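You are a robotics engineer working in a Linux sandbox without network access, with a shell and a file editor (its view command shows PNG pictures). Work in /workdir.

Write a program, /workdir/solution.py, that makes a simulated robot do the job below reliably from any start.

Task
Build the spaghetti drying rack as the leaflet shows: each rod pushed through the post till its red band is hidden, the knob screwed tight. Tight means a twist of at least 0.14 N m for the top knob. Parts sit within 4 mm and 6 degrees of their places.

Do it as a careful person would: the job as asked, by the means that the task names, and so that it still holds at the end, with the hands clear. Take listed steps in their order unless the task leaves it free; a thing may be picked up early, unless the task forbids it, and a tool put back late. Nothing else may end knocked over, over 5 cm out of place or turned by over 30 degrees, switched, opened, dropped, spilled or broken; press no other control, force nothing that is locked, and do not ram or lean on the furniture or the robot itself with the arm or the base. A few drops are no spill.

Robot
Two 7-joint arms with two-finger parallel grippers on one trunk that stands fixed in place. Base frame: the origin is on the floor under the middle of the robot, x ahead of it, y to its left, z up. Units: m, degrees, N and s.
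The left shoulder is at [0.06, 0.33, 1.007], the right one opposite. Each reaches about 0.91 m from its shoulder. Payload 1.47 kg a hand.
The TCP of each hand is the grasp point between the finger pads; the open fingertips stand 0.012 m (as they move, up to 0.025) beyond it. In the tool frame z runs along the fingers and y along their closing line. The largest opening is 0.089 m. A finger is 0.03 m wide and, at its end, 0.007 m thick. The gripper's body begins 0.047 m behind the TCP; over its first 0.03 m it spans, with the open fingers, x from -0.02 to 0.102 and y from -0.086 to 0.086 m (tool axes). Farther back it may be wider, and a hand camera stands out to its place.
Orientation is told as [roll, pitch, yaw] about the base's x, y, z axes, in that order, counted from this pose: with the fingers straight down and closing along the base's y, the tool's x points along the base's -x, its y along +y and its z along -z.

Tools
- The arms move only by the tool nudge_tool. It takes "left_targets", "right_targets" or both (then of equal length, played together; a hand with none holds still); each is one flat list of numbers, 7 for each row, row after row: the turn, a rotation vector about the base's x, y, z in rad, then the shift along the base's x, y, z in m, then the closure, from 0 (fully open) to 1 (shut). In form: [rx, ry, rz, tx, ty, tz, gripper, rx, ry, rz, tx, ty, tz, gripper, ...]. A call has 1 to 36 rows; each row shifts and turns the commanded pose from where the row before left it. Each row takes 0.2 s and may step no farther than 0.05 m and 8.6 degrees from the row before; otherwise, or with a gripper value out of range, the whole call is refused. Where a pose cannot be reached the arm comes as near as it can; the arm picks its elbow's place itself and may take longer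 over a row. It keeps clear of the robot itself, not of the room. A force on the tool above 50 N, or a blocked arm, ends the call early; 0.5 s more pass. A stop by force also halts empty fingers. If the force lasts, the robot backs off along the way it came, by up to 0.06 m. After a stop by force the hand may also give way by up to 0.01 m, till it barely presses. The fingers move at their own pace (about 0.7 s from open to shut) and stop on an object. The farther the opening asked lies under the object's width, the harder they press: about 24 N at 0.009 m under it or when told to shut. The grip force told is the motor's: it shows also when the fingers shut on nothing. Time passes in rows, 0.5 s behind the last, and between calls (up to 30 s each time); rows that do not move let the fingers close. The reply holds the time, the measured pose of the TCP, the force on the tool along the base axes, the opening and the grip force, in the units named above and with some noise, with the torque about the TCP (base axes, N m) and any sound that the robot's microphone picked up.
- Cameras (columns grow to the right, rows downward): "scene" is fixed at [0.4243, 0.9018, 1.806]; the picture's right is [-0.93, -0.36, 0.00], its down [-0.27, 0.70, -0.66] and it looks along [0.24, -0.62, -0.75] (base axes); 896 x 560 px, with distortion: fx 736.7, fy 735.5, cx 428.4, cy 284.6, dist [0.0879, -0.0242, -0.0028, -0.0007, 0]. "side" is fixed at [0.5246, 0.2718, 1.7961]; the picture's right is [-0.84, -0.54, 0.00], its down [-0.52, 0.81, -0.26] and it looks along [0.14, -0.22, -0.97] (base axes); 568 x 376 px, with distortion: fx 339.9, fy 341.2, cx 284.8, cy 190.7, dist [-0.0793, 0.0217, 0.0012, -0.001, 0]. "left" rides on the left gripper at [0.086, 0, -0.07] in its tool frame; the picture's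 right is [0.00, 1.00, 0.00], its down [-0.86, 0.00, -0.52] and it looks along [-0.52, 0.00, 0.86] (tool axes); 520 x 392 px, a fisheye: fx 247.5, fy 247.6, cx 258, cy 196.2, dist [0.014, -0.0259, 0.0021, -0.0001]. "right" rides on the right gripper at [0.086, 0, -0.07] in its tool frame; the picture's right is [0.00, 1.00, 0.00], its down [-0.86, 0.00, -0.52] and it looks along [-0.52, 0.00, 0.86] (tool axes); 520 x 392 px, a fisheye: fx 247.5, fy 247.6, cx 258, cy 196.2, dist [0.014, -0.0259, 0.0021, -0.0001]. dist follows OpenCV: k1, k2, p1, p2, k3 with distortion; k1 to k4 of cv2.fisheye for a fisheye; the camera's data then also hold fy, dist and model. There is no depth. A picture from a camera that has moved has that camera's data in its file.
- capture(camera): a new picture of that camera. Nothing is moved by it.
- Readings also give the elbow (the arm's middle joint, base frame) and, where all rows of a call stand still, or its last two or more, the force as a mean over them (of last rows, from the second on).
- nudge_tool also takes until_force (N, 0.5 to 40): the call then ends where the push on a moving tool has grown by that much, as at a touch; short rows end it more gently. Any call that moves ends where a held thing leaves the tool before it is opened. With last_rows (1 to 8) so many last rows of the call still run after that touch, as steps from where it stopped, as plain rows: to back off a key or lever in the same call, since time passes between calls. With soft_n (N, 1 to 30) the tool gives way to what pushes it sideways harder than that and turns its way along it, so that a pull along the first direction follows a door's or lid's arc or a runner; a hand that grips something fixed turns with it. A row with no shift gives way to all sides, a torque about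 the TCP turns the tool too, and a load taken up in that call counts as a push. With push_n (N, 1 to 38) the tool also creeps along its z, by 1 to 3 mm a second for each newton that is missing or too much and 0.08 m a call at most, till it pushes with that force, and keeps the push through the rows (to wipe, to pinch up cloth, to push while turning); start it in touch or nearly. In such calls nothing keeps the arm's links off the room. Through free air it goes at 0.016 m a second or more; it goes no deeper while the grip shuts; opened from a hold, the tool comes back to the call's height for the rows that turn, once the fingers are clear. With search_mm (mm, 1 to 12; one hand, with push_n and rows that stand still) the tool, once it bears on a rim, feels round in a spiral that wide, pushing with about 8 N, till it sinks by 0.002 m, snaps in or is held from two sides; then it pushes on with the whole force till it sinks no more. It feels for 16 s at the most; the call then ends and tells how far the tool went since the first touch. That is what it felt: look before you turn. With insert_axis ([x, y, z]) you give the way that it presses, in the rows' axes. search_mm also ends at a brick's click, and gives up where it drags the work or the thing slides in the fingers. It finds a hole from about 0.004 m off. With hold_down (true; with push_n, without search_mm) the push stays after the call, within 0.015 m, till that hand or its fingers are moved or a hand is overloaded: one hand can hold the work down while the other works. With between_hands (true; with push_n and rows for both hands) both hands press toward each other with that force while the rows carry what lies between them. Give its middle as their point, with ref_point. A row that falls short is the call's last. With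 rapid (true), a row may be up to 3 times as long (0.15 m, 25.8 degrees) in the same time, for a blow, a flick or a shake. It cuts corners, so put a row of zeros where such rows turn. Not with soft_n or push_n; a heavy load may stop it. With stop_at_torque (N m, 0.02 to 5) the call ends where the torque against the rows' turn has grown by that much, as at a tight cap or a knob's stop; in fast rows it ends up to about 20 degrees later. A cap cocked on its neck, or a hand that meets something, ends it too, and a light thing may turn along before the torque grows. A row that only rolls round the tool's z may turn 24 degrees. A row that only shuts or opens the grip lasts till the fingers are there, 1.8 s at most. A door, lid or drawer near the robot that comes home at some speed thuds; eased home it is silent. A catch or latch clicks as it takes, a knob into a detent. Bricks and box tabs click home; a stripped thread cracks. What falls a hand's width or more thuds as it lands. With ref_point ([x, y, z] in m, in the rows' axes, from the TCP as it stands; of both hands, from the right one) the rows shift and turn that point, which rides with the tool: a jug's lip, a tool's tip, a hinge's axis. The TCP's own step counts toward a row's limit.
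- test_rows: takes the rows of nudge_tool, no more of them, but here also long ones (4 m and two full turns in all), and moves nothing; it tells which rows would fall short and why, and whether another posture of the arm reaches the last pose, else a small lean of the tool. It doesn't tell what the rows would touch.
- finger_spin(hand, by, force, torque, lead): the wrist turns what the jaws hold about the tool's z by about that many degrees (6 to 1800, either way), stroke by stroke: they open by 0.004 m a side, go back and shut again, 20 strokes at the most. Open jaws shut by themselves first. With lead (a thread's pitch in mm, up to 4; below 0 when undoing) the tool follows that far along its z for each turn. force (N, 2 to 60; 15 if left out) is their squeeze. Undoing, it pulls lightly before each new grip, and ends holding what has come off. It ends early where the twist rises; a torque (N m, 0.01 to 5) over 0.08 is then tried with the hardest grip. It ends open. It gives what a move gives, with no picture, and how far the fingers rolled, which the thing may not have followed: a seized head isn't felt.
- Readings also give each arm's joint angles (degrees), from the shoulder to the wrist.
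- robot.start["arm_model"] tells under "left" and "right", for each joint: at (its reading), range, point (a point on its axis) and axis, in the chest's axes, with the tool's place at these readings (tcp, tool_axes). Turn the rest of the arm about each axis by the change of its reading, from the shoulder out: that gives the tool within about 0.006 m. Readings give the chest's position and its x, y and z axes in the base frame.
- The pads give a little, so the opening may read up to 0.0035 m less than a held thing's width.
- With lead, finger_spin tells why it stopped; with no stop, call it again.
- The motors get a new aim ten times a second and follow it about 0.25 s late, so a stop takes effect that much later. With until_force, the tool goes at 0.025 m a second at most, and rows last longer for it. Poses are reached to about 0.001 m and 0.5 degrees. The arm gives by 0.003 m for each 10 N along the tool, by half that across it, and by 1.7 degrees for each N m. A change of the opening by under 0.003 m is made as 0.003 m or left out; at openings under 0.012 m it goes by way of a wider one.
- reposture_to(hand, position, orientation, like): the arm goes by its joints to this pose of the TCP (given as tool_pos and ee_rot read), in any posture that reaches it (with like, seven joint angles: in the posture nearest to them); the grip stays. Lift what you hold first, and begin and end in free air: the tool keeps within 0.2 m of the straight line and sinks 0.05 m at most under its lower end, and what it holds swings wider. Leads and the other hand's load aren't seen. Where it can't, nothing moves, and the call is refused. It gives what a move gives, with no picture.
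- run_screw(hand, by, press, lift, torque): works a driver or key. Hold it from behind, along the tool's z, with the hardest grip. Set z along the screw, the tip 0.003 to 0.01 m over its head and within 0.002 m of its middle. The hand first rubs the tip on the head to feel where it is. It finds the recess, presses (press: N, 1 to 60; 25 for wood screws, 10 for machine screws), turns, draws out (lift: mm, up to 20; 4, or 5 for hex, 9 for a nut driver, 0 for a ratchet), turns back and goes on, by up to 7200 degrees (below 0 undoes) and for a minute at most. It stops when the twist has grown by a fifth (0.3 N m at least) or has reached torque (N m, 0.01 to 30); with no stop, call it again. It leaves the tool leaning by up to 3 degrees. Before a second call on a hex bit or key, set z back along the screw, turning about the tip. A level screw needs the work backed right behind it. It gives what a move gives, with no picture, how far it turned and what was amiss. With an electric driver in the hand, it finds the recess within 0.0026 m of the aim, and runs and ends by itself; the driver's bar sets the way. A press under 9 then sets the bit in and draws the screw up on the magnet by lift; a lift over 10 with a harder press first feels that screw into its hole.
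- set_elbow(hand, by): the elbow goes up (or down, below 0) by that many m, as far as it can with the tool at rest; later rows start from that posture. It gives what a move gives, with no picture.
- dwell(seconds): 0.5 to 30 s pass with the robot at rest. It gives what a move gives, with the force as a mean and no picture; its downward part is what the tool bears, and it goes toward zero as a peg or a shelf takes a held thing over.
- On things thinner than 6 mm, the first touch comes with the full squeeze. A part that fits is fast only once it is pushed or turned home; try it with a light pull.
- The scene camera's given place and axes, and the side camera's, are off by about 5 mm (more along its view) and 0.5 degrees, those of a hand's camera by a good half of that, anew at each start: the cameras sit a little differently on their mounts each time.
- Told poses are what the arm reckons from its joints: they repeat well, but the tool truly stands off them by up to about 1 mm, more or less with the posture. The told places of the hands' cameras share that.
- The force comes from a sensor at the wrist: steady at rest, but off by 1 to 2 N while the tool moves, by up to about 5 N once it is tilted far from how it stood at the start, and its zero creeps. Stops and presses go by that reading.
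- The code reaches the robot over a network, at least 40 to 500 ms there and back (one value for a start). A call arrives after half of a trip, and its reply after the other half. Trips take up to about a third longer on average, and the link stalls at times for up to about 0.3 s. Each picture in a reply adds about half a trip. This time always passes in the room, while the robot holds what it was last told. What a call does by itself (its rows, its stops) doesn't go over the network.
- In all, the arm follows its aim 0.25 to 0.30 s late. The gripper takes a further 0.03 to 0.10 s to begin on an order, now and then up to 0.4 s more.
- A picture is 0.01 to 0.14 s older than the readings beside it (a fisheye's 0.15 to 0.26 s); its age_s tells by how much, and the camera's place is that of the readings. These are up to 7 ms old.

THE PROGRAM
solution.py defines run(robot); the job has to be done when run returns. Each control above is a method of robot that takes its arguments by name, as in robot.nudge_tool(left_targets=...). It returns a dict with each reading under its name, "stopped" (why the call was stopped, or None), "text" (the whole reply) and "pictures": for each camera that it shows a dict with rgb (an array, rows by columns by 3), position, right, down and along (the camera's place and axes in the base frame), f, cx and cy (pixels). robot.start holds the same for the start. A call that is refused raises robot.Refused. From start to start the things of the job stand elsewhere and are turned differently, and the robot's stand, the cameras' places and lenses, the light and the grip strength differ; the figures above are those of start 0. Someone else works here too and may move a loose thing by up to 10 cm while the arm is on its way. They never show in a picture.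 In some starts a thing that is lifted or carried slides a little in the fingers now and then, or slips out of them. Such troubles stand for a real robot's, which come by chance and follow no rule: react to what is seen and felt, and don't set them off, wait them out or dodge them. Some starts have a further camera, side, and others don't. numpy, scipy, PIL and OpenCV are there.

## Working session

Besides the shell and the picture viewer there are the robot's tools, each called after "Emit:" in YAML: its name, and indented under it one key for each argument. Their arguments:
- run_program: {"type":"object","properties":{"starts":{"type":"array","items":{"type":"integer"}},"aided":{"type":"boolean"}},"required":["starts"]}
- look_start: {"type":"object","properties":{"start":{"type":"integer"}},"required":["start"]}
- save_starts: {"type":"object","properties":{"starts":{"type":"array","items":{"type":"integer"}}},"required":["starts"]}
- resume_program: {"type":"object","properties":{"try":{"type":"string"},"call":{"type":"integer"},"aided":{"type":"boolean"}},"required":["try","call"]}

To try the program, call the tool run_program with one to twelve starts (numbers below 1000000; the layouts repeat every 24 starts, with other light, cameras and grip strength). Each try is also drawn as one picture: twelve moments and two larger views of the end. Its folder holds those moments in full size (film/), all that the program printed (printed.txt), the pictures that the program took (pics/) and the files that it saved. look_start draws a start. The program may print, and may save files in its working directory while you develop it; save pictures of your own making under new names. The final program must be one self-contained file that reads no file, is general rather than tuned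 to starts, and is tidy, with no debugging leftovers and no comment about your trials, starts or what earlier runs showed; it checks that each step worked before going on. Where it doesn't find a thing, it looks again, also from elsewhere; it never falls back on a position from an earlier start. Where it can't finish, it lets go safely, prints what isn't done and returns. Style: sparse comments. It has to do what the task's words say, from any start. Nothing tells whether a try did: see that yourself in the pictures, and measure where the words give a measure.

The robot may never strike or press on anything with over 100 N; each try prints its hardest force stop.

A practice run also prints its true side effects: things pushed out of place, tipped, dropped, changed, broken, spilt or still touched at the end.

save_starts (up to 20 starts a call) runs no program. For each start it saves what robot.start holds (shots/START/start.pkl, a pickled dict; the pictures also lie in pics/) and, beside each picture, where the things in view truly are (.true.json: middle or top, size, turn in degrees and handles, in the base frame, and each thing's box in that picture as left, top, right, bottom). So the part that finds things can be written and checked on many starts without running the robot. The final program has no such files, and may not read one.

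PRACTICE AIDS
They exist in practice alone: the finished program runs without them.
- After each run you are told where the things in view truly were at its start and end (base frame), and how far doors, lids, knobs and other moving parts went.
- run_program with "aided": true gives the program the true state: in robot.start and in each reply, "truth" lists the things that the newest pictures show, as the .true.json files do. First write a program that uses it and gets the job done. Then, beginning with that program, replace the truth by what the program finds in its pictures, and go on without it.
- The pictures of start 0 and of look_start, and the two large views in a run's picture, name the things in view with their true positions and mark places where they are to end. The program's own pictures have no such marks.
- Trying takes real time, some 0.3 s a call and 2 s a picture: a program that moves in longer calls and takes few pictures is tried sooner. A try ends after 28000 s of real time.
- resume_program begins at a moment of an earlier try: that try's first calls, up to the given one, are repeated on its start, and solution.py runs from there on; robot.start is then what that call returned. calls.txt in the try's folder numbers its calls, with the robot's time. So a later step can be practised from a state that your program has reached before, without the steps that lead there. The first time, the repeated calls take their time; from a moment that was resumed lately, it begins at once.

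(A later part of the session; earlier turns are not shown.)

```bash
cd /workdir; sed -n 1,300p src/g_*.py
```

```text
# ---------------------------------------------------------------- the job

BUILD_YAW, ROD_HEADING, ROD_TILT, ROD_GRIP = 45, 80, 58, 0.07
POST_LAG, KNOB_GRIP, TIGHT = 8, 0.04, 0.14
SEATED_POST, STANDING_FOOT = give(2, (1, 1, 3)), give((3, 3, 0.3), (0.1, 0.1, 3))


def facing(place, held, heading):
    """The tool pose that brings a round part to its place with the camera towards heading."""
    tool = place @ inv(held)
    return turn(place[:3, 2], heading - azimuth(tool[:3, 0]), place[:3, 3]) @ tool


def foot_grasps(foot, offsets=(0.045, 0.07, 0.09)):
    grasps = [(turn(EZ, flip) @ hand_at((-offset, 0, FOOT_H - 0.002), 0, tilt), offset * 400 + tilt)
              for offset in offsets for tilt in (0, 25, 45) for flip in (0, 180)]
    grasps.sort(key=lambda g: g[1] + 0.05 * abs(azimuth((foot.pose @ g[0])[:3, 0])))
    return [grasp for grasp, _ in grasps]


def axis_grasp(body, height, sense, tilt, depth):
    """A grasp across a lying round part, in the part's frame."""
    point = apply(body.pose, (0, 0, height))
    slope = np.degrees(np.arcsin(sense * body.axis[2]))
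    return inv(body.pose) @ hand_at(point, azimuth(sense * body.axis), tilt + slope, depth)


class Job(Workshop):
    def __init__(self, robot):
        super().__init__(robot)
        self.base = self.post = self.threaded = self.knob = None
        self.tight = False

    def part(self, kind):
        body = next((b for b in self.loose if isinstance(b.shape, kind)), None)
        if body is None:
            raise Failed(f'the {kind.name} is not in sight')
        return body

    def add(self, body):
        if body in self.loose:
            self.loose.remove(body)
        self.built.append(body)
        return body

    def fit_rack(self, views, reach=3):
        """Follows the feet and the post, which has some play in them."""
        bodies = [body for body in (self.base, self.post) if body]
        fit(views, bodies, [STANDING_FOOT, SEATED_POST][:len(bodies)], self.bodies, reach)
        if max(body.score for body in bodies) < 0.5:
            raise Failed('the rack is not where it was')

    def choose_site(self):
        """A place where the feet can turn and both hands reach the post."""
        room, inset = self.room([b for b in self.loose if isinstance(b.shape, (LowerFoot, Knob))])
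        distance = norm((GRID - self.chains[LEFT].shoulder)[..., :2], axis=-1)
        cost = (0.5 * distance + 10 * np.maximum(SWEEP + 0.008 - room, 0) + np.maximum(SWEEP + 0.03 - room, 0)
                + 3 * np.maximum(0.11 - inset, 0) + 8 * np.maximum(distance - 0.605, 0) + (inset < 0.06))
        for i in np.argsort(cost[::2, ::2], axis=None)[:400:4]:
            site = GRID[::2, ::2].reshape(-1, 3)[i] + self.table * EZ
            top = site + (FOOT_H + POST_H) * EZ
            if (self.reaches(LEFT, hand_at(top + 0.07 * EZ, 0))
                    and self.reaches(RIGHT, hand_at(top - ROD_GRIP * bearing(ROD_HEADING), ROD_HEADING, ROD_TILT))):
                self.site = site
                return
        raise Failed('there is no room to build the rack')

    def knob_moves(self, knob):
        """Ways to pick the knob up and set it down, those that leave it most upright first."""
        lies, moves = abs(knob.axis[2]) < 0.7, []
        headings = sorted(wrap(azimuth(knob.axis) + np.arange(0, 360, 90)), key=abs) if lies else (0, -35, 35, -70, 70)
        spots = self.spots(knob, 0.04, knob.middle - (0.1, 0, 0) * (knob.middle[0] > 0.65))[:12]
        for heading in headings:
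            slope = np.degrees(np.arctan2(knob.axis @ bearing(heading), -knob.axis[2]))
            by_ends = abs(knob.axis @ bearing(heading + 90)) > 0.7
            for tip in (0,) if by_ends else (wrap(180 - slope), 90, -90, 0):
                for tilt in (0, -27, 63, 30, 50):
                    rise = 0 if by_ends else round(-np.cos(np.radians(slope + tip)))
                    if -30 < tilt + tip < 68:
                        grasp = inv(knob.pose) @ hand_at(knob.middle, heading, tilt, 0.0184) @ shift(x=0.003)
                        ends = (60, -60) if by_ends else (0, -40, 40)
                        places = [hand_at(spot + 0.0185 * EZ, end, tilt + tip, 0.0184) @ shift(x=0.003) @ inv(grasp)
                                  for spot in spots for end in ends]
                        moves.append((-rise, abs(heading) + abs(tip) / 2, (grasp, 0.06, places)))
        return [move for *_, move in sorted(moves, key=lambda move: move[:2])]

    def knob_grasp(self, knob):
        grasps = [inv(knob.pose) @ hand_at(knob.at + KNOB_GRIP * EZ, heading) for heading in (0, -40, 40, -80, 80)]
        return next((grasp for grasp in grasps if self.can_take(LEFT, knob, grasp, 0.056)), None)

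    def ready_knob(self):
        """Stands the knob upright, clear of the rack and within the left hand's reach."""
        for _ in range(5):
            knob = self.part(Knob)
            hand = LEFT if knob.middle[1] > 0 else RIGHT
            self.make_way(hand)
            views = self.close_views(hand, knob.middle, 2, depth=0.1)
            seen = knob_at(views, knob.middle, [b for b in self.bodies if b is not knob]) if views else knob
            if seen.score < 0.55:
                raise Failed('the knob is not where it was')
            knob.pose = seen.pose
            if abs(knob.axis[2]) > 0.7:
                knob.pose = frame(knob.middle) @ turn(EX, 0 if knob.axis[2] > 0 else 180) @ shift(z=-KNOB_H / 2)
            clear = norm((knob.at - self.site)[:2]) > SWEEP + KNOB_R + 0.008 or self.post
            if knob.axis[2] > 0.7 and clear and self.knob_grasp(knob) is not None:
                return knob
            self.carry(knob, self.knob_moves(knob), (hand, RIGHT if hand == LEFT else LEFT))
        raise Failed('the knob does not stand upright')

    def bring(self, body, grasps, opening, hand):
        """Lays a long part down where that hand can take it, pointing away from the robot."""
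        near, places = np.array([0.66, 1.2 * HOME[hand][1, 3]]), []
        for yaw in (0, 30, -30, 60, -60, 90, -90):
            level = turn(np.cross(body.axis, EZ), -np.degrees(np.arcsin(body.axis[2])))
            for spot in self.spots(body, 0.04, near, along(bearing(yaw), 0.12, 0.03))[:3]:
                for way in (0,) if isinstance(body.shape, Post) else (0, 180):
                    rot = (turn(EZ, yaw + way - azimuth(body.axis)) @ level @ body.pose)[:3, :3]
                    place = frame(spot + body.shape.rests * EZ, rot) @ shift(z=-body.shape.middle)
                    places.append((norm(spot[:2] - near) + abs(yaw) / 400, place))
        places = [place for _, place in sorted(places, key=lambda entry: entry[0])]
        self.carry(body, [(grasp, opening, places) for grasp in grasps], (hand, RIGHT if hand == LEFT else LEFT))

    def lay_lower_foot(self):
        if self.site is None:
            self.choose_site()
        knob = next((b for b in self.loose if isinstance(b.shape, Knob)), None)
        if knob and (knob.axis[2] < 0.7 or norm((knob.at - self.site)[:2]) < SWEEP + KNOB_R + 0.008):
            self.ready_knob()
        foot = self.part(LowerFoot)
        options = []
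        for grasp in foot_grasps(foot):
            places = [upright(self.site, BUILD_YAW + flip) for flip in (0, 180)]
            options.append((grasp, 0.066, sorted(places, key=lambda p: abs(azimuth((p @ grasp)[:3, 0])))))
        hand = self.carry(foot, options)
        fit([self.look(hand)], [foot], [give((4, 4, 1), (0.1, 0.1, 4))], self.bodies, reach=5)
        if foot.score < 0.6:
            raise Failed('the lower foot does not lie where it should')
        self.base = self.add(foot)

    def lower_in(self, body, seat, depth, point, views):
        """Lowers a held part by depth into the seat that seat() gives; True once it is down."""
        hand = body.hand
        for n, offset in enumerate(((0, 0), (0, 0), (1, 0), (-1, 0), (0, 1), (0, -1), (1, 1), (-1, -1))):
            self.go(hand, shift(z=depth + 0.005) @ seat() @ inv(body.pose), speed=0.06)
            pictures = views()
            self.check_hold(body, pictures)
            self.fit_rack(pictures, reach=2)
            goal = seat() @ shift(*np.multiply(offset, 0.0009)) @ inv(body.pose)
            self.go(hand, shift(z=depth + 0.003) @ goal, speed=0.04)
            self.home_in(hand, shift(z=depth + 0.003) @ goal, apply(body.pose, point), within=0.0003, free=EZ)
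            self.feel(hand, (0, 0, -depth - 0.008), 6, step=0.002)
            if self.width(hand) < 0.006:
                raise Failed(f'the {body.shape.name} slipped out')
            if body.world(self.tools())[2, 3] - seat()[2, 3] < 0.35 * depth:
                return
            self.go(hand, shift(z=0.006) @ self.tool(hand), speed=0.04)
        raise Failed(f'the {body.shape.name} does not go in')

    def cross_upper_foot(self):
        foot = self.part(UpperFoot)
        grasp = next((g for g in foot_grasps(foot, (0.045, 0.065)) if self.can_take(LEFT, foot, g, 0.062)), None)
        if grasp is None:
            return self.bring(foot, foot_grasps(foot), 0.062, LEFT)
        self.make_way(LEFT)
        self.take(LEFT, foot, grasp, 0.062)
        flip = min((90, -90), key=lambda a: abs(azimuth((self.base.pose @ turn(EZ, a) @ grasp)[:3, 0])))

        def seat():
            return self.base.pose @ turn(EZ, flip)

        self.travel(LEFT, shift(z=0.05) @ seat() @ inv(foot.pose))
        self.fit_rack([self.look(LEFT)], reach=5)
        self.lower_in(foot, seat, FOOT_H / 2, (0, 0, 0), lambda: [self.look(LEFT)])
        self.let_go(foot)
        self.go(LEFT, shift(z=0.08) @ self.aim[LEFT], speed=0.12)
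        self.loose.remove(foot)
        if not self.see_cross([self.look(LEFT)]):
            raise Failed('the feet are not joined')

    def see_cross(self, views):
        cross = Body(Cross(), self.base.pose)
        fit(views, [cross], [STANDING_FOOT], reach=3)
        if cross.score > 0.72:
            self.base, self.built = cross, [cross]
        return self.base is cross

    def turn_cross(self, degrees):
        """Turns the joined feet on the table by the upper one."""
        grasps = [self.base.pose @ turn(EZ, a) @ hand_at((-0.05, 0, FOOT_H - 0.002), 0) for a in (90, -90)]
        start = min(grasps, key=lambda g: abs(wrap(azimuth(g[:3, 0]) + degrees / 2 + 20)))
        self.make_way(LEFT)
        self.grip(LEFT, 0.066)
        self.travel(LEFT, shift(z=0.05) @ start)
        self.feel(LEFT, (0, 0, -0.05), 4)
        self.grip(LEFT)
        turns = [turn(EZ, a, self.base.at) for a in np.linspace(0, degrees, int(abs(degrees) / 4) + 2)[1:]]
        self.play(LEFT, [t @ start for t in turns + turns[-1:] * 2])
        self.base.pose = turns[-1] @ self.base.pose
        self.grip(LEFT, 0.066)
        self.go(LEFT, shift(z=0.08) @ self.aim[LEFT], speed=0.12)
        self.fit_rack([self.look(LEFT)], reach=8)

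    def stand_post(self):
        post = self.part(Post)
        grasps = [axis_grasp(post, height, 1, 0, 0.01) for height in (0.12, 0.1, 0.08)]
        grasp = next((g for g in grasps if self.can_take(LEFT, post, g, 0.056)), None)
        if grasp is None or abs(azimuth(post.axis)) > 100:
            grasps = [axis_grasp(post, 0.14 - sense * offset, sense, tilt, 0.012)
                      for offset in (0, 0.06) for tilt in (0, 25, 45) for sense in (1, -1)]
            return self.bring(post, grasps, 0.056, LEFT)
        need = wrap(BUILD_YAW - 90 - azimuth((self.base.pose @ grasp)[:3, 2]), 180)
        if abs(need) > 22:
            return self.turn_cross(need)
        self.make_way(LEFT)
        self.take(LEFT, post, grasp, 0.056)
        flip = min((0, 180), key=lambda a: abs(azimuth((self.base.pose @ turn(EZ, a) @ grasp)[:3, 2]) + 45))

        def seat():
            return self.base.pose @ shift(z=FOOT_H) @ turn(EZ, flip)

        self.travel(LEFT, shift(z=0.065) @ seat() @ inv(post.pose))
        self.travel(RIGHT, hand_at(self.base.at + 0.075 * EZ - 0.14 * bearing(50), 50, 68))
        self.fit_rack([self.look(hand) for hand in HANDS], reach=5)
        self.lower_in(post, seat, TENON_H, (0, 0, -TENON_H), lambda: [self.look(hand) for hand in HANDS])
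        self.let_go(post)
        self.grip(LEFT, 0.07)
        self.withdraw(LEFT)
        self.loose.remove(post)
        seen = self.see_post([self.look(hand) for hand in HANDS])
        if not seen:
            self.loose.append(post)
            raise Failed('the post does not stand in the feet')
        for hand in (RIGHT, LEFT):
            self.go_home(hand)

    def see_post(self, views):
        seat = self.base.pose @ shift(z=FOOT_H)
        post = Body(Post(seated=True), seat)
        fit(views, [post], [give((1, 1, 3), (1.5, 1.5, 3))], [self.base], reach=5)
        if post.score > 0.55 and angle(post.axis, EZ) < 4 and norm(post.at - seat[:3, 3]) < 0.004:
            self.post = self.add(post)
        return self.post is post

    def over_post(self, heading, height):
        return hand_at(apply(self.post.pose, (0, 0, POST_H)) + height * EZ, heading)

    def hold_post(self, heading):
        """Takes the post by its top, with the camera towards heading."""
        self.grip(LEFT, 0.06)
        if norm(self.aim[LEFT][:3, 3] - self.over_post(0, 0)[:3, 3]) > 0.02:
            self.travel(LEFT, self.over_post(heading, 0.05))
            self.fit_rack([self.look(LEFT)], reach=5)
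        self.go(LEFT, self.over_post(heading, 0.008), speed=0.08)
        self.fit_rack([self.look(LEFT)])
        self.go(LEFT, self.over_post(heading, 0.008), speed=0.05)
        if not Post.grips[0] < self.grip(LEFT) < Post.grips[1]:
            raise Failed('the fingers missed the post')

    def spin_rack(self, degrees):
        """Turns the hand that holds the post, and sees how far the rack followed."""
        top, start = apply(self.post.pose, (0, 0, POST_H)), self.aim[LEFT]
        turns = [turn(EZ, a, top) for a in np.linspace(0, degrees, int(abs(degrees) / 3) + 2)[1:]]
        if not self.play(LEFT, [t @ start for t in turns + turns[-1:] * 2]):
            raise Failed('the rack does not turn')
        views, before = [self.look(LEFT)], self.post.pose
        tries = [Body(self.post.shape, turn(EZ, degrees - np.sign(degrees) * lag, top) @ before)
                 for lag in np.arange(0, min(abs(degrees) + 3, 25), 4)]
        for post in tries:
            fit(views, [post], [give(2, (1, 1, 4))], [self.base], reach=3)
        self.post.pose = best_of(tries).pose
        turned = wrap(azimuth(self.post.pose[:3, 0]) - azimuth(before[:3, 0]))
        for body in self.built:
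            if body is not self.post:
                body.pose = turn(EZ, turned, self.base.at) @ body.pose
        self.fit_rack(views, reach=6)

    def turn_rack(self, line):
        """Turns the rack until the direction line() lies along the rods' heading, and keeps hold of it."""
        for _ in range(10):
            need = wrap(ROD_HEADING - azimuth(line()), 180)
            swing = wrap(azimuth(self.aim[LEFT][:3, 0]) - ROD_HEADING)
            if self.closure[LEFT] < 1 or abs(swing + need) > 20:
                need += np.sign(need) * POST_LAG * (abs(need) > 5)
                swing = np.clip(-1.3 * need, -60, 36)
                self.hold_post(ROD_HEADING + swing)
            if abs(need) <= 5:
                return
            self.spin_rack(np.clip(need, -20 - swing, 20 - swing))
        raise Failed('the rack does not turn')

    def hole(self, k):
        pose = self.post.pose @ hole_frame(k)
        return pose if pose[:3, 2] @ bearing(ROD_HEADING) > 0 else pose @ turn(EY, 180)

    def rod_grasp(self, rod, offset=ROD_GRIP):
        under = np.clip(rod.at[2] - self.table - 0.002, 0.004, 0.008)
        depth = 0.025 + (0.015 * np.sin(np.radians(ROD_TILT)) - under) / np.cos(np.radians(ROD_TILT))
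        return axis_grasp(rod, -offset, 1, ROD_TILT, depth)
```

```bash
cd /workdir; sed -n 300,570p src/g_*.py; echo ------; cat dev/mk.sh; cat dev/devtail.py; cat dev/S.py; cat /tmp/p1.py
```

```text
        return axis_grasp(rod, -offset, 1, ROD_TILT, depth)

    def push_rod(self):
        k, rods = self.post.shape.filled, [b for b in self.loose if isinstance(b.shape, Rod)]
        if self.threaded:
            return self.centre_rod()
        if not rods:
            raise Failed('no loose rod is in sight')
        for rod in rods:
            if rod.axis @ bearing(20) < 0:
                rod.pose = rod.pose @ turn(EY, 180)
        rods.sort(key=lambda rod: -rod.at[1])
        self.turn_rack(lambda: self.hole(k)[:3, 2])
        rod = next((rod for rod in rods if self.can_take(RIGHT, rod, self.rod_grasp(rod), 0.02)), None)
        if rod is None:
            grasps = [axis_grasp(rods[0], -sense * offset, sense, tilt, 0.021 + 0.016 * np.tan(np.radians(tilt)))
                      for offset in (0, 0.05, 0.1) for tilt in (0, 30, 50) for sense in (1, -1)]
            self.make_way(RIGHT)
            return self.bring(rods[0], grasps, 0.02, RIGHT)
        self.take(RIGHT, rod, self.rod_grasp(rod), 0.02)

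        def short_by(distance, offset=(0, 0)):
            return self.hole(k) @ shift(*offset, -distance) @ inv(rod.pose)

        entry = ROD_L / 2 + POST_R
        self.travel(RIGHT, short_by(entry + 0.03))
        self.sight_rod(rod, 4)
        for offset in ((0, 0), (0, 0), (0, 0.002), (0, -0.002), (0.002, 0), (-0.002, 0)):
            self.go(RIGHT, short_by(entry + 0.006), speed=0.06)
            self.sight_rod(rod, 2)
            way, start = self.hole(k)[:3, 2], short_by(entry + 0.004, offset)
            self.go(RIGHT, start, speed=0.04)
            self.home_in(RIGHT, start, apply(rod.pose, (0, 0, ROD_L / 2)), within=0.0006, free=way)
            self.feel(RIGHT, way * 0.016, 4, step=0.002)
            if (self.tool(RIGHT) - start)[:3, 3] @ way > 0.011:
                return self.slide_rod(rod)
            self.go(RIGHT, frame(-0.01 * way) @ self.tool(RIGHT), speed=0.04)
        raise Failed('the rod does not go into its hole')

    def sight_rod(self, rod, reach):
        view = self.look(RIGHT)
        self.check_hold(rod, [view])
        self.fit_rack([view], reach)

    def slide_rod(self, rod):
        """Slides a held rod along its hole until the band is in the post, lets go and looks for red."""
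        k = self.post.shape.filled
        way = self.hole(k)[:3, 2]

        def slide_to(short):
            left = (self.hole(k) - rod.world(self.tools()))[:3, 3] @ way
            if self.feel(RIGHT, way * (left - short), 20, step=0.005):
                raise Failed('the rod sticks in its hole')

        try:
            slide_to(0.016)
            self.sight_rod(rod, 2)
            slide_to(0.0)
        finally:
            self.let_go(rod)
            self.loose.remove(rod)
            self.threaded = self.add(rod)
            self.go(RIGHT, frame(-0.03 * way + 0.04 * EZ) @ self.aim[RIGHT], speed=0.08)
        views = [self.look(hand) for hand in HANDS]
        self.fit_rack(views)
        self.note_rod(views)
        self.go(RIGHT, frame(-0.08 * way) @ self.aim[RIGHT])
        self.go_home(RIGHT)

    def note_rod(self, views):
        """Counts the threaded rod as done if none of its band shows."""
        k, rod = self.post.shape.filled, self.threaded
        off = band_offset(views, self.hole(k), [self.post])
        rod.pose = self.hole(k) @ shift(z=off)
        if abs(off) < 0.002:
            self.built.remove(rod)
            self.post.shape, self.threaded = Post(k + 1, seated=True), None

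    def see_rod(self, views):
        """Looks for a rod in the lowest empty hole."""
        if self.threaded:
            self.built.remove(self.threaded)
        hole, self.threaded = self.hole(self.post.shape.filled), None
        rod = Body(Rod(), hole @ shift(z=band_offset(views, hole, [self.post])))
        fit(views, [rod], [give((1, 1, 2), (2, 2, 0.1))], self.bodies)
        if rod.score > 0.5:
            self.threaded = self.add(rod)
            self.note_rod(views)

    def centre_rod(self):
        rod, k = self.threaded, self.post.shape.filled
        self.turn_rack(lambda: self.hole(k)[:3, 2])
        off = apply(inv(self.hole(k)), rod.at)[2]
        rod.pose = self.hole(k) @ shift(z=off)
        grasp = self.rod_grasp(rod, min(ROD_GRIP + max(off, 0), 0.115))
        self.grip(RIGHT, 0.024)
        self.travel(RIGHT, shift(z=0.04) @ rod.pose @ grasp)
        fit([self.look(RIGHT)], [rod], [give((1, 1, 3), (2, 2, 0.1))], self.bodies)
        self.go(RIGHT, shift(z=0.02) @ rod.pose @ grasp, speed=0.06)
        self.feel(RIGHT, (0, 0, -0.02), 3)
        self.came_from[RIGHT] = rod.pose, 0.02
        if not Rod.grips[0] < self.grip(RIGHT) < Rod.grips[1]:
            raise Failed('the fingers missed the rod')
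        self.built.remove(rod)
        self.loose.append(rod)
        rod.pose, rod.hand, self.threaded = inv(self.tool(RIGHT)) @ rod.pose, RIGHT, None
        self.slide_rod(rod)

    def side_view(self):
        top = apply(self.post.pose, (0, 0, POST_H))
        return hand_at(top - 0.19 * bearing(ROD_HEADING) - 0.04 * EZ, ROD_HEADING, 98)

    def set_knob(self):
        if abs(wrap(ROD_HEADING - azimuth(self.base.axis), 180)) > 15:
            self.turn_rack(lambda: self.base.axis)
        self.grip(LEFT, 0.06)
        self.withdraw(LEFT)
        self.go_home(LEFT)
        knob = self.ready_knob()
        self.take(LEFT, knob, self.knob_grasp(knob), 0.056)

        def above(height, offset=(0, 0)):
            return facing(self.post.pose @ shift(*offset, POST_H + height), knob.pose, 0)

        self.travel(LEFT, above(STUD_H + 0.018))
        self.travel(RIGHT, self.side_view())
        for offset in ((0, 0), (0, 0), (0.0015, 0), (-0.0015, 0), (0, 0.0015), (0, -0.0015), None):
            if offset is None:
                raise Failed('the knob does not go on its stud')
            for reach in (4, 2):
                views = [self.look(hand) for hand in HANDS]
                self.check_hold(knob, views)
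                self.fit_rack(views, reach)
                self.go(LEFT, above(STUD_H + 0.004, offset), speed=0.05)
            self.home_in(LEFT, above(STUD_H + 0.004, offset), knob.at, within=0.0003, free=EZ)
            self.feel(LEFT, (0, 0, -0.014), 4, step=0.002)
            views = [self.look(hand) for hand in HANDS]
            self.check_hold(knob, views)
            mouth = apply(inv(self.post.pose), knob.world(self.tools())[:3, 3]) - POST_H * EZ
            if mouth[2] < STUD_H - 0.003:
                break
            self.go(LEFT, above(STUD_H + 0.008), speed=0.05)
        self.let_go(knob)
        self.knob = self.add(knob)

    def tighten_knob(self):
        outward = self.base.axis * np.sign(self.base.axis @ bearing(ROD_HEADING + 180))
        hold = hand_at(self.base.at + 0.112 * outward + 0.02 * EZ, azimuth(-outward), 58, 0.022)
        self.grip(RIGHT, 0.07)
        self.travel(RIGHT, frame(0.06 * outward + 0.03 * EZ) @ hold)
        self.go(RIGHT, frame(0.06 * outward + 0.004 * EZ) @ hold, hold, speed=0.08)
        if not Cross.grips[0] < self.grip(RIGHT) < Cross.grips[1]:
            raise Failed('the fingers missed the foot')
        for _ in range(8):
            now = self.tool(LEFT)
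            height = now[2, 3] - apply(self.post.pose, (0, 0, POST_H))[2]
            self.aim[LEFT] = now
            self.go(LEFT, self.over_post(azimuth(now[:3, 0]), max(height, KNOB_GRIP)), speed=0.04)
            self.call('finger_spin', hand=LEFT, by=720, lead=1.0, torque=1.5 * TIGHT)
            twisted = 'twist' in self.text and 'rose' in self.text
            if twisted:
                break
        self.aim[LEFT], self.closure[LEFT] = self.tool(LEFT), 1 - self.width(LEFT) / OPEN
        self.grip(LEFT, 0.056)
        self.grip(RIGHT, 0.07)
        self.go(RIGHT, frame(0.07 * outward + 0.004 * EZ) @ self.aim[RIGHT], speed=0.08)
        self.go(LEFT, shift(z=0.03) @ self.aim[LEFT], speed=0.08)
        self.travel(RIGHT, self.side_view())
        rise = self.see_knob([self.look(RIGHT)])
        self.tight = twisted and rise < 0.002
        if not self.tight:
            raise Failed('the knob is not screwed down')

    def see_knob(self, views):
        """How far the knob stands above the post's top, if it is on the stud."""
        if self.knob:
            self.built.remove(self.knob)
        knob = Body(Knob(), self.post.pose @ shift(z=POST_H + 0.003))
        fit(views, [self.post], [SEATED_POST], self.bodies + [knob])
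        fit(views, [knob], [give((2, 2, 5), (2, 2, 0.1))], self.bodies, reach=5)
        rise = apply(inv(self.post.pose), knob.at)[2] - POST_H
        self.knob = self.add(knob) if knob.score > 0.5 and rise < STUD_H else None
        return rise if self.knob else np.inf

    def survey(self, thorough):
        """Finds out afresh how far the rack is built and where the other parts lie."""
        views = [self.look(camera) for camera in (*HANDS, 'scene')]
        if thorough:
            for hand in HANDS:
                views += self.close_views(hand, np.array([0.68, HOME[hand][1, 3], self.table]), 2, depth=0.22)
                self.go_home(hand)
        self.loose = []
        if self.base:
            self.find_rack(views)
        if self.base and isinstance(self.base.shape, LowerFoot):
            self.see_cross(views)
        elif self.base and not self.post:
            self.see_post(views)
        elif self.post and self.post.shape.filled < RODS:
            self.see_rod(views)
        elif self.post:
            self.see_knob(views)
        done = (self.base, self.base and isinstance(self.base.shape, Cross), self.post, self.knob)
        self.find_loose(views, [kind() for kind, built in zip((LowerFoot, UpperFoot, Post, Knob), done) if not built])

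    def find_rack(self, views):
        try:
            self.fit_rack(views, reach=8)
        except Failed:
            found = isinstance(self.base.shape, Cross) and find_bars(views, self.table, [self.base.shape], [])
            if not found:
                self.base = self.post = self.threaded = self.knob = None
                self.built = []
                return
            move = found[0].pose @ inv(self.base.pose)
            for body in self.built:
                body.pose = move @ body.pose
            self.site = self.base.at

    def next_step(self):
        if self.bare is None:
            return 'finding the parts', self.first_look
        if not self.base:
            return 'the lower foot', self.lay_lower_foot
        if isinstance(self.base.shape, LowerFoot):
            return 'the upper foot', self.cross_upper_foot
        if not self.post:
            return 'the post', self.stand_post
        if self.post.shape.filled < RODS:
            return f'rod {self.post.shape.filled + 1}', self.push_rod
        if not self.knob:
            return 'the knob', self.set_knob
        return ('tightening the knob', self.tighten_knob) if not self.tight else (None, None)

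    def clear_hands(self):
        for hand in (RIGHT, LEFT):
            try:
                self.free_hand(hand)
            except Failed as trouble:
                print(f'Clearing the hands: {trouble}.')

    def build(self):
        """Works through the leaflet; after a step that failed it frees the hands and looks again."""
        tries, troubles = {}, 0
        while True:
            name, step = self.next_step()
            tries[name] = tries.get(name, 0) + 1
            if step is None or tries[name] > 7:
                return name
            try:
                step()
                troubles = 0
            except Failed as trouble:
                print(f'Trouble with {name}: {trouble}.')
                troubles += 1
                self.clear_hands()
                try:
                    if self.bare is not None:
                        self.survey(thorough=troubles > 1)
                except Failed as trouble:
                    print(f'Looking again: {trouble}.')


def run(robot):
    job = Job(robot)
    try:
        left = job.build()
    finally:
        job.clear_hands()
    print(f'Not done: {left} and what follows it.' if left else 'The rack is built and the knob is tight.')
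------
#!/bin/sh
# mk.sh [extra files]: builds solution.py from src + extras
cd /workdir; cat src/*.py dev/devtail.py > dev/S.py
if [ $# -gt 0 ]; then cat dev/S.py "$@" > solution.py; else cat src/*.py > solution.py; fi

# ======== dev helpers
import pickle, time, os
np.set_printoptions(precision=4, suppress=True, linewidth=170)
def draw(view, bodies, name, others=(), sc=2):
    im = cv2.resize(view.rgb[:, :, ::-1], None, fx=sc, fy=sc, interpolation=cv2.INTER_CUBIC)
    cam = view.pose
    solids = view.solids + [(b.world(view.tools) @ at, half) for b in list(bodies)+list(others) for at, half in b.shape.solids]
    for b in bodies:
        w = b.world(view.tools); e = b.shape.edges(apply(inv(w), cam[:3, 3])); P = apply(w, e[:, :3]); h = hidden(P, cam[:3, 3], solids)
        for u, hh in zip(view.project(P), h):
            if not hh and abs(u).max()<3000:
                c=np.round(u * sc + (sc-1)/2).astype(int)
                if sc>1: cv2.circle(im, tuple(c), 1, (255, 255, 0), -1)
                elif 0<=c[0]<im.shape[1] and 0<=c[1]<im.shape[0]: im[c[1],c[0]]=(255,255,0)
    if name: cv2.imwrite(name, im)
    return im
def desc(T):
    return f"p{np.round(T[:3,3]*1000,1)} xaz{azimuth(T[:3,0]):.1f} z{np.round(T[:3,2],3)}"
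def rel(T):
    v=untwist(T); return f"{np.round(v[:3]*1000,1)}mm {np.round(np.degrees(v[3:]),1)}deg"
def st(A,h,t=''):
    r=A.reading; print(f"{t} t{r['time_s']} {r[h+'_tool_pos']} {r[h+'_ee_rot']} F{r[h+'_contact_force']} T{r[h+'_wrist_torque']} w{r[h+'_width']} g{r[h+'_gripper_force']}", 'STOP' if A.stopped else '')
_look=Arms.look; _call=Arms.call; _n=[0,0]
def look(self,camera):
    r=self.robot.capture(camera=camera); _n[0]+=1; _n[1]+=1; self.truth=r.get('truth')
    v=View(camera, r['pictures'][camera], self.tools(), {h: self.width(h) for h in HANDS}, self.mounts); v.n=_n[0]
    pickle.dump(dict(camera=camera,pic=r['pictures'][camera],tools=v.tools,widths=v.widths,truth=self.truth,mounts=dict(self.mounts)),open(f'v{_n[0]:03d}.pkl','wb'))
    return v
def call(self,control,**kw):
    _n[1]+=1
    r=_call(self,control,**kw)
    extra=[l for l in self.text.split('\n') if not l.startswith(('left_','right_','chest','time_s')) and 'joints allow' not in l and l!=self.stopped and l.strip()]
    if (self.stopped and "as much as was asked" not in self.stopped) or extra: print(f"  [call {_n[1]} {control} t{self.reading['time_s']}]",self.stopped or "",extra or "",*[np.round(self.reading[h+"_joint angles"]).astype(int).tolist() for h in HANDS if "reach" in self.text and h+"_targets" in kw])
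    return r
Arms.look=look; Arms.call=call
def loadv(f,mounts=None):
    o=pickle.load(open(f,'rb')); v=View(o['camera'],o['pic'],o['tools'],o['widths'],o['mounts'] if mounts is None else mounts); v.truth=o['truth']; return v
def tru(A,name):
    return [t for t in (A.truth or []) if t['name']==name and 'centre' in t]
< truncated lines 316-1966 >
...RIGHT, 0.024)
        self.travel(RIGHT, shift(z=0.04) @ rod.pose @ grasp)
        fit([self.look(RIGHT)], [rod], [give((1, 1, 3), (2, 2, 0.1))], self.bodies)
        self.go(RIGHT, shift(z=0.02) @ rod.pose @ grasp, speed=0.06)
        self.feel(RIGHT, (0, 0, -0.02), 3)
        self.came_from[RIGHT] = rod.pose, 0.02
        if not Rod.grips[0] < self.grip(RIGHT) < Rod.grips[1]:
            raise Failed('the fingers missed the rod')
        self.built.remove(rod)
        self.loose.append(rod)
        rod.pose, rod.hand, self.threaded = inv(self.tool(RIGHT)) @ rod.pose, RIGHT, None
        self.slide_rod(rod)

    def side_view(self):
        top = apply(self.post.pose, (0, 0, POST_H))
        return hand_at(top - 0.19 * bearing(ROD_HEADING) - 0.04 * EZ, ROD_HEADING, 98)

    def set_knob(self):
        if abs(wrap(ROD_HEADING - azimuth(self.base.axis), 180)) > 15:
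            self.turn_rack(lambda: self.base.axis)
        self.grip(LEFT, 0.06)
        self.withdraw(LEFT)
        self.go_home(LEFT)
        knob = self.ready_knob()
        self.take(LEFT, knob, self.knob_grasp(knob), 0.056)

        def above(height, offset=(0, 0)):
            return facing(self.post.pose @ shift(*offset, POST_H + height), knob.pose, 0)

        self.travel(LEFT, above(STUD_H + 0.018))
        self.travel(RIGHT, self.side_view())
        for offset in ((0, 0), (0, 0), (0.0015, 0), (-0.0015, 0), (0, 0.0015), (0, -0.0015), None):
            if offset is None:
                raise Failed('the knob does not go on its stud')
            for reach in (4, 2):
                views = [self.look(hand) for hand in HANDS]
                self.check_hold(knob, views)
                self.fit_rack(views, reach)
                self.go(LEFT, above(STUD_H + 0.004, offset), speed=0.05)
            self.home_in(LEFT, above(STUD_H + 0.004, offset), knob.at, within=0.0003, free=EZ)
            self.feel(LEFT, (0, 0, -0.014), 4, step=0.002)
            views = [self.look(hand) for hand in HANDS]
            self.check_hold(knob, views)
            mouth = apply(inv(self.post.pose), knob.world(self.tools())[:3, 3]) - POST_H * EZ
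            if mouth[2] < STUD_H - 0.003:
                break
            self.go(LEFT, above(STUD_H + 0.008), speed=0.05)
        self.let_go(knob)
        self.knob = self.add(knob)

    def tighten_knob(self):
        outward = self.base.axis * np.sign(self.base.axis @ bearing(ROD_HEADING + 180))
        hold = hand_at(self.base.at + 0.112 * outward + 0.02 * EZ, azimuth(-outward), 58, 0.022)
        self.grip(RIGHT, 0.07)
        self.travel(RIGHT, frame(0.06 * outward + 0.03 * EZ) @ hold)
        self.go(RIGHT, frame(0.06 * outward + 0.004 * EZ) @ hold, hold, speed=0.08)
        if not Cross.grips[0] < self.grip(RIGHT) < Cross.grips[1]:
            raise Failed('the fingers missed the foot')
        for _ in range(8):
            now = self.tool(LEFT)
            height = now[2, 3] - apply(self.post.pose, (0, 0, POST_H))[2]
            self.aim[LEFT] = now
            self.go(LEFT, self.over_post(azimuth(now[:3, 0]), max(height, KNOB_GRIP)), speed=0.04)
            self.call('finger_spin', hand=LEFT, by=720, lead=1.0, torque=1.5 * TIGHT)
            twisted = 'twist' in self.text and 'rose' in self.text
            if twisted:
                break
        self.aim[LEFT], self.closure[LEFT] = self.tool(LEFT), 1 - self.width(LEFT) / OPEN
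        self.grip(LEFT, 0.056)
        self.grip(RIGHT, 0.07)
        self.go(RIGHT, frame(0.07 * outward + 0.004 * EZ) @ self.aim[RIGHT], speed=0.08)
        self.go(LEFT, shift(z=0.03) @ self.aim[LEFT], speed=0.08)
        self.travel(RIGHT, self.side_view())
        rise = self.see_knob([self.look(RIGHT)])
        self.tight = twisted and rise < 0.002
        if not self.tight:
            raise Failed('the knob is not screwed down')

    def see_knob(self, views):
        """How far the knob stands above the post's top, if it is on the stud."""
        if self.knob:
            self.built.remove(self.knob)
        knob = Body(Knob(), self.post.pose @ shift(z=POST_H + 0.003))
        fit(views, [self.post], [SEATED_POST], self.bodies + [knob])
        fit(views, [knob], [give((2, 2, 5), (2, 2, 0.1))], self.bodies, reach=5)
        rise = apply(inv(self.post.pose), knob.at)[2] - POST_H
        self.knob = self.add(knob) if knob.score > 0.5 and rise < STUD_H else None
        return rise if self.knob else np.inf

    def survey(self, thorough):
        """Finds out afresh how far the rack is built and where the other parts lie."""
        views = [self.look(camera) for camera in (*HANDS, 'scene')]
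        if thorough:
            for hand in HANDS:
                views += self.close_views(hand, np.array([0.68, HOME[hand][1, 3], self.table]), 2, depth=0.22)
                self.go_home(hand)
        self.loose = []
        if self.base:
            self.find_rack(views)
        if self.base and isinstance(self.base.shape, LowerFoot):
            self.see_cross(views)
        elif self.base and not self.post:
            self.see_post(views)
        elif self.post and self.post.shape.filled < RODS:
            self.see_rod(views)
        elif self.post:
            self.see_knob(views)
        done = (self.base, self.base and isinstance(self.base.shape, Cross), self.post, self.knob)
        self.find_loose(views, [kind() for kind, built in zip((LowerFoot, UpperFoot, Post, Knob), done) if not built])

    def find_rack(self, views):
        try:
            self.fit_rack(views, reach=8)
        except Failed:
            found = isinstance(self.base.shape, Cross) and find_bars(views, self.table, [self.base.shape], [])
            if not found:
                self.base = self.post = self.threaded = self.knob = None
                self.built = []
                return
            move = found[0].pose @ inv(self.base.pose)
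            for body in self.built:
                body.pose = move @ body.pose
            self.site = self.base.at

    def next_step(self):
        if self.bare is None:
            return 'finding the parts', self.first_look
        if not self.base:
            return 'the lower foot', self.lay_lower_foot
        if isinstance(self.base.shape, LowerFoot):
            return 'the upper foot', self.cross_upper_foot
        if not self.post:
            return 'the post', self.stand_post
        if self.post.shape.filled < RODS:
            return f'rod {self.post.shape.filled + 1}', self.push_rod
        if not self.knob:
            return 'the knob', self.set_knob
        return ('tightening the knob', self.tighten_knob) if not self.tight else (None, None)

    def clear_hands(self):
        for hand in (RIGHT, LEFT):
            try:
                self.free_hand(hand)
            except Failed as trouble:
                print(f'Clearing the hands: {trouble}.')

    def build(self):
        """Works through the leaflet; after a step that failed it frees the hands and looks again."""
        tries, troubles = {}, 0
        while True:
            name, step = self.next_step()
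            tries[name] = tries.get(name, 0) + 1
            if step is None or tries[name] > 7:
                return name
            try:
                step()
                troubles = 0
            except Failed as trouble:
                print(f'Trouble with {name}: {trouble}.')
                troubles += 1
                self.clear_hands()
                try:
                    if self.bare is not None:
                        self.survey(thorough=troubles > 1)
                except Failed as trouble:
                    print(f'Looking again: {trouble}.')


def run(robot):
    job = Job(robot)
    try:
        left = job.build()
    finally:
        job.clear_hands()
    print(f'Not done: {left} and what follows it.' if left else 'The rack is built and the knob is tight.')

# ======== dev helpers
import pickle, time, os
np.set_printoptions(precision=4, suppress=True, linewidth=170)
def draw(view, bodies, name, others=(), sc=2):
    im = cv2.resize(view.rgb[:, :, ::-1], None, fx=sc, fy=sc, interpolation=cv2.INTER_CUBIC)
    cam = view.pose
    solids = view.solids + [(b.world(view.tools) @ at, half) for b in list(bodies)+list(others) for at, half in b.shape.solids]
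    for b in bodies:
        w = b.world(view.tools); e = b.shape.edges(apply(inv(w), cam[:3, 3])); P = apply(w, e[:, :3]); h = hidden(P, cam[:3, 3], solids)
        for u, hh in zip(view.project(P), h):
            if not hh and abs(u).max()<3000:
                c=np.round(u * sc + (sc-1)/2).astype(int)
                if sc>1: cv2.circle(im, tuple(c), 1, (255, 255, 0), -1)
                elif 0<=c[0]<im.shape[1] and 0<=c[1]<im.shape[0]: im[c[1],c[0]]=(255,255,0)
    if name: cv2.imwrite(name, im)
    return im
def desc(T):
    return f"p{np.round(T[:3,3]*1000,1)} xaz{azimuth(T[:3,0]):.1f} z{np.round(T[:3,2],3)}"
def rel(T):
    v=untwist(T); return f"{np.round(v[:3]*1000,1)}mm {np.round(np.degrees(v[3:]),1)}deg"
def st(A,h,t=''):
    r=A.reading; print(f"{t} t{r['time_s']} {r[h+'_tool_pos']} {r[h+'_ee_rot']} F{r[h+'_contact_force']} T{r[h+'_wrist_torque']} w{r[h+'_width']} g{r[h+'_gripper_force']}", 'STOP' if A.stopped else '')
_look=Arms.look; _call=Arms.call; _n=[0,0]
def look(self,camera):
    r=self.robot.capture(camera=camera); _n[0]+=1; _n[1]+=1; self.truth=r.get('truth')
    v=View(camera, r['pictures'][camera], self.tools(), {h: self.width(h) for h in HANDS}, self.mounts); v.n=_n[0]
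    pickle.dump(dict(camera=camera,pic=r['pictures'][camera],tools=v.tools,widths=v.widths,truth=self.truth,mounts=dict(self.mounts)),open(f'v{_n[0]:03d}.pkl','wb'))
    return v
def call(self,control,**kw):
    _n[1]+=1
    r=_call(self,control,**kw)
    extra=[l for l in self.text.split('\n') if not l.startswith(('left_','right_','chest','time_s')) and 'joints allow' not in l and l!=self.stopped and l.strip()]
    if (self.stopped and "as much as was asked" not in self.stopped) or extra: print(f"  [call {_n[1]} {control} t{self.reading['time_s']}]",self.stopped or "",extra or "",*[np.round(self.reading[h+"_joint angles"]).astype(int).tolist() for h in HANDS if "reach" in self.text and h+"_targets" in kw])
    return r
Arms.look=look; Arms.call=call
def loadv(f,mounts=None):
    o=pickle.load(open(f,'rb')); v=View(o['camera'],o['pic'],o['tools'],o['widths'],o['mounts'] if mounts is None else mounts); v.truth=o['truth']; return v
def tru(A,name):
    return [t for t in (A.truth or []) if t['name']==name and 'centre' in t]
def resume(robot,path):
    S=pickle.load(open(path,'rb'))
    for k,v in S['start'].items(): robot.start.setdefault(k,v)
    A=Arms(robot); A.mounts.update(S['mounts']); A.closure.update(S.get('closure',{})); _n[1]=S.get('n',0)
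    for h in HANDS:
        if h not in S.get('closure',{}): A.closure[h]=float(np.clip(1-A.width(h)/OPEN,0,1))
    if 'aim' in S: A.aim.update(S['aim'])
    return A,S
def save(A,name,**kw):
    print('SAVED',name,'CALL',_n[1])
    pickle.dump(dict(kw,mounts=dict(A.mounts),closure=dict(A.closure),aim=dict(A.aim),n=_n[1],start={k:v for k,v in A.robot.start.items() if k!='pictures'}),open(name+'.pkl','wb'))
def trs(A,*names):
    print('   truth',[(t['name'],t['centre'],t.get('yaw'),t.get('tilt')) for n in names for t in tru(A,n)])
def terr(b,truth,tools):
    n={'feet':'lower foot','post':'rack post','rod':'drying rod','knob':'top knob'}.get(b.shape.name,b.shape.name)
    c=apply(b.world(tools),(0,0,b.shape.middle)); T=[t for t in truth or [] if t['name']==n and 'centre' in t]
    if not T: return '?'
    return np.round(min((c-t['centre'] for t in T),key=norm)*1e3).astype(int).tolist()
_play=Arms.play; _feel=Arms.feel; _ch=Workshop.check_hold; _fr=Job.fit_rack; _rf=Workshop.refit; _cs=Job.choose_site
def feel(self,hand,way,force,step=.004):
    a=self.tool(hand); r=_feel(self,hand,way,force,step); print(f'  feel {hand} {norm(way)*1e3:.0f} went {norm((self.tool(hand)-a)[:3,3])*1e3:.1f} {r} F{self.force(hand)}'); return r
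def ch(self,body,views=None):
    old=body.pose
    try: _ch(self,body,views)
    finally: print(f'  v{_n[0]} hold {body.shape.name} {body.score:.2f} moved {rel(inv(body.pivot())@inv(old)@body.pose@body.pivot())} err {terr(body,self.truth,self.tools())} w{self.width(body.hand)}')
def fr(self,views,reach=3):
    old=[b.pose for b in (self.base,self.post) if b]
    try: _fr(self,views,reach)
    finally: print(f'  v{_n[0]} rack',*[f'{b.score:.2f} {rel(inv(o)@b.pose)} err {terr(b,self.truth,self.tools())};' for b,o in zip((self.base,self.post),old)], f'tilt {angle(self.post.axis,EZ):.1f}' if self.post else '')
def rf(self,views,body,**k):
    old=body.pose
    try: _rf(self,views,body,**k)
    finally: print(f'  v{_n[0]} refit {body.shape.name} {body.score:.2f} {rel(inv(old)@body.pose)} err {terr(body,self.truth,self.tools())}')
def cs(self):
    _cs(self); print('  site',self.site,'room',self.room([b for b in self.loose if isinstance(b.shape,(LowerFoot,Knob))])[0][tuple(np.round((self.site-GRID[0,0])[:2]/CELL).astype(int))])
Arms.feel=feel; Workshop.check_hold=ch; Job.fit_rack=fr; Workshop.refit=rf; Job.choose_site=cs
_sv=Job.survey
def sv(self,thorough):
    try: _sv(self,thorough)
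    finally: print(f'  v{_n[0]} survey',[(b.shape.name[:3],round(b.score,2),terr(b,self.truth,self.tools())) for b in self.bodies if b.shape.name!='rod' or b.score<.8], 'rods',sum(b.shape.name=='rod' for b in self.loose))
Job.survey=sv
import builtins,sys,traceback
_run=run
def run(robot):
    log=open('log.txt','w'); pr=builtins.print; g=globals()
    g['print']=lambda *a,**k:(pr(*a,**k,file=log),log.flush())
    t=time.time()
    try: _run(robot)
    except Exception: print(traceback.format_exc()[-900:])
    print('real',round(time.time()-t)); 
    pr(open('log.txt').read().strip().split('\n')[-2][:200])
_ns=Job.next_step; _bo=band_offset; _sk=Job.see_knob; _sp=Job.spin_rack; _sr=Job.see_rod; _ka=knob_at; _cy=Workshop.carry; _dn=Workshop.draw_near
def ns(self):
    r=_ns(self); print('STEP',r[0],self.reading['time_s'],'call',_n[1]); return r
def band_offset(*a):
    r=_bo(*a); print(f'  band {r*1e3:.0f}'); return r
def sk(self,views):
    r=_sk(self,views); print('  rise',round(r*1e3,1),self.knob and round(self.knob.score,2)); return r
def sp(self,d):
    a=azimuth(self.post.pose[:3,0])
    try: _sp(self,d)
    finally: print(f'  spin {d:.0f} -> {wrap(azimuth(self.post.pose[:3,0])-a):.0f}; hand {azimuth(self.aim[LEFT][:3,0]):.0f}')
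def knob_at(*a):
    r=_ka(*a); print(f'  knob_at {r.score:.2f} mid {np.round(r.middle,3)} axis {np.round(r.axis,2)}'); return r
def dn(self,body):
    print('  draw_near',body.shape.name,np.round(body.middle,3)); return _dn(self,body)
Job.next_step=ns; Job.see_knob=sk; Job.spin_rack=sp; Workshop.draw_near=dn
import re
def sub(f,a,b):
    s=open(f).read(); assert s.count(a)==1,(f,a,s.count(a)); open(f,'w').write(s.replace(a,b))
def between(f,a,b,new):
    s=open(f).read(); i=s.index(a); j=s.index(b,i); open(f,'w').write(s[:i]+new+s[j:])
```

```bash
cd /workdir; cat dev/short.sh; grep -n "STEP" runs/022_start58/log.txt | tail -4; tail -32 runs/022_start58/log.txt | cut -c1-210; ls runs/022_start58 | grep -v "^v[0-9]"
```

```text
#!/bin/sh
# short.sh folder from to [width]
sed -n "$2,$3p" runs/$1/log.txt | sed -e 's/mm \[/ [/g' -e 's/deg / /g' -e 's/  */ /g' -e 's/\[ /[/g' -e 's/ \]/]/g' -e 's/-0\. /0 /g' -e 's/-0\.\]/0]/g' -e 's/0\. /0 /g' -e 's/0\.\]/0]/g' -e 's/, /,/g' -e 's/; the commanded pose is now the measured one//' | cut -c1-${4:-170}
288:STEP tightening the knob 1061.5 call 619
293:STEP the knob 1091.1 call 636
299:STEP tightening the knob 1147.8 call 660
305:STEP None 1360.3 call 679
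STEP the knob 1009.5 call 587
  knob_at 0.82 mid [0.567 0.269 0.765] axis [-0.03  0.02  1.  ]
  v168 refit knob 0.78 [-0.9  0.3 -0.6]mm [ 0.  0. -0.]deg err [0, -1, -1]
  v169 refit knob 0.71 [ 0.2 -0.2  1. ]mm [ 0.  0. -0.]deg err [0, -1, 0]
  feel left 30 went 30.7 False F[0.3 0.1 0. ]
  v170 hold knob 0.82 moved [-0.7  1.6  1.2]mm [ 0.  -1.5 -0. ]deg err [-1, -1, -3] w0.0336
  v172 hold knob 0.72 moved [ 1.3 -0.3 -1.9]mm [ 0.   0.1 -0. ]deg err [0, -1, 0] w0.0336
  v172 rack 0.30 [ 1.2 -0.2  0. ]mm [-0.   0.   1.7]deg err [1, 5, 0]; 0.60 [-0.2 -0.7  0.5]mm [-0.3 -0.1 -0. ]deg err [0, 1, -1]; tilt 0.7
  v174 hold knob 0.76 moved [ 0.4 -0.1 -0.3]mm [-0.  -0.4 -0. ]deg err [1, -1, 0] w0.0336
  v174 rack 0.32 [0.3 0.1 0. ]mm [-0.  -0.   0.3]deg err [1, 5, 0]; 0.63 [-0.1 -0.5  0.2]mm [-0.  0.  0.]deg err [1, 0, -1]; tilt 0.7
  feel left 14 went 10.0 True F[0.4 0.  0.4]
  v176 hold knob 0.68 moved [ 0.   0.3 -0.1]mm [-0.  -1.1  0. ]deg err [0, -1, 0] w0.0336
STEP tightening the knob 1061.5 call 619
Trouble with tightening the knob: the fingers missed the foot.
  v179 rack 0.16 [ 2.9  4.3 -0. ]mm [-0.   0.   0.8]deg err [5, -23, 0]; 0.30 [ 0.7 -0.7  0.7]mm [0.8 0.8 0. ]deg err [12, -29, 0]; tilt 0.7
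  rise inf None
  v179 survey [('fee', 0.16, [1, 0, -1]), ('pos', 0.32, [-2, -8, -2])] rods 0
STEP the knob 1091.1 call 636
  v180 rack 0.37 [1.9 1.1 0. ]mm [-0.   0.   3.6]deg err [0, 3, -14]; 0.22 [ 0.3  0.2 -0.4]mm [-0.3  0.3 -0. ]deg err [-16, 19, -14]; tilt 0.7
Trouble with the knob: the rack is not where it was.
  v187 rack 0.84 [ 3.5 -2.5  0.2]mm [ 0. -0. -6.]deg err [1, -1, -1]; 0.42 [1.1 0.7 1.4]mm [-1.   1.1  0. ]deg err [-4, -3, -1]; tilt 1.8
  rise 5.1 0.89
  v187 survey [('fee', 0.84, [1, -1, -1]), ('pos', 0.43, [-3, -3, -1]), ('kno', 0.89, [1, 0, -1])] rods 0
STEP tightening the knob 1147.8 call 660
  [call 667 finger_spin t1220.0]  ['fingers rolled: 720.0', 'strokes: 5']
  [call 669 finger_spin t1272.4]  ['fingers rolled: 720.0', 'strokes: 5']
  [call 671 finger_spin t1323.6]  ['fingers rolled: 720.0', 'strokes: 5']
  [call 673 finger_spin t1346.4] the twist at the wrist rose to the torque asked for ['fingers rolled: 1.0', 'strokes: 2', 'stopped: the twist at the wrist rose to the torque asked for']
  rise 1.6 0.67
STEP None 1360.3 call 679
The rack is built and the knob is tight.
real 2770
calls.txt
film
film.png
log.txt
pics
printed.txt
solution.py
```

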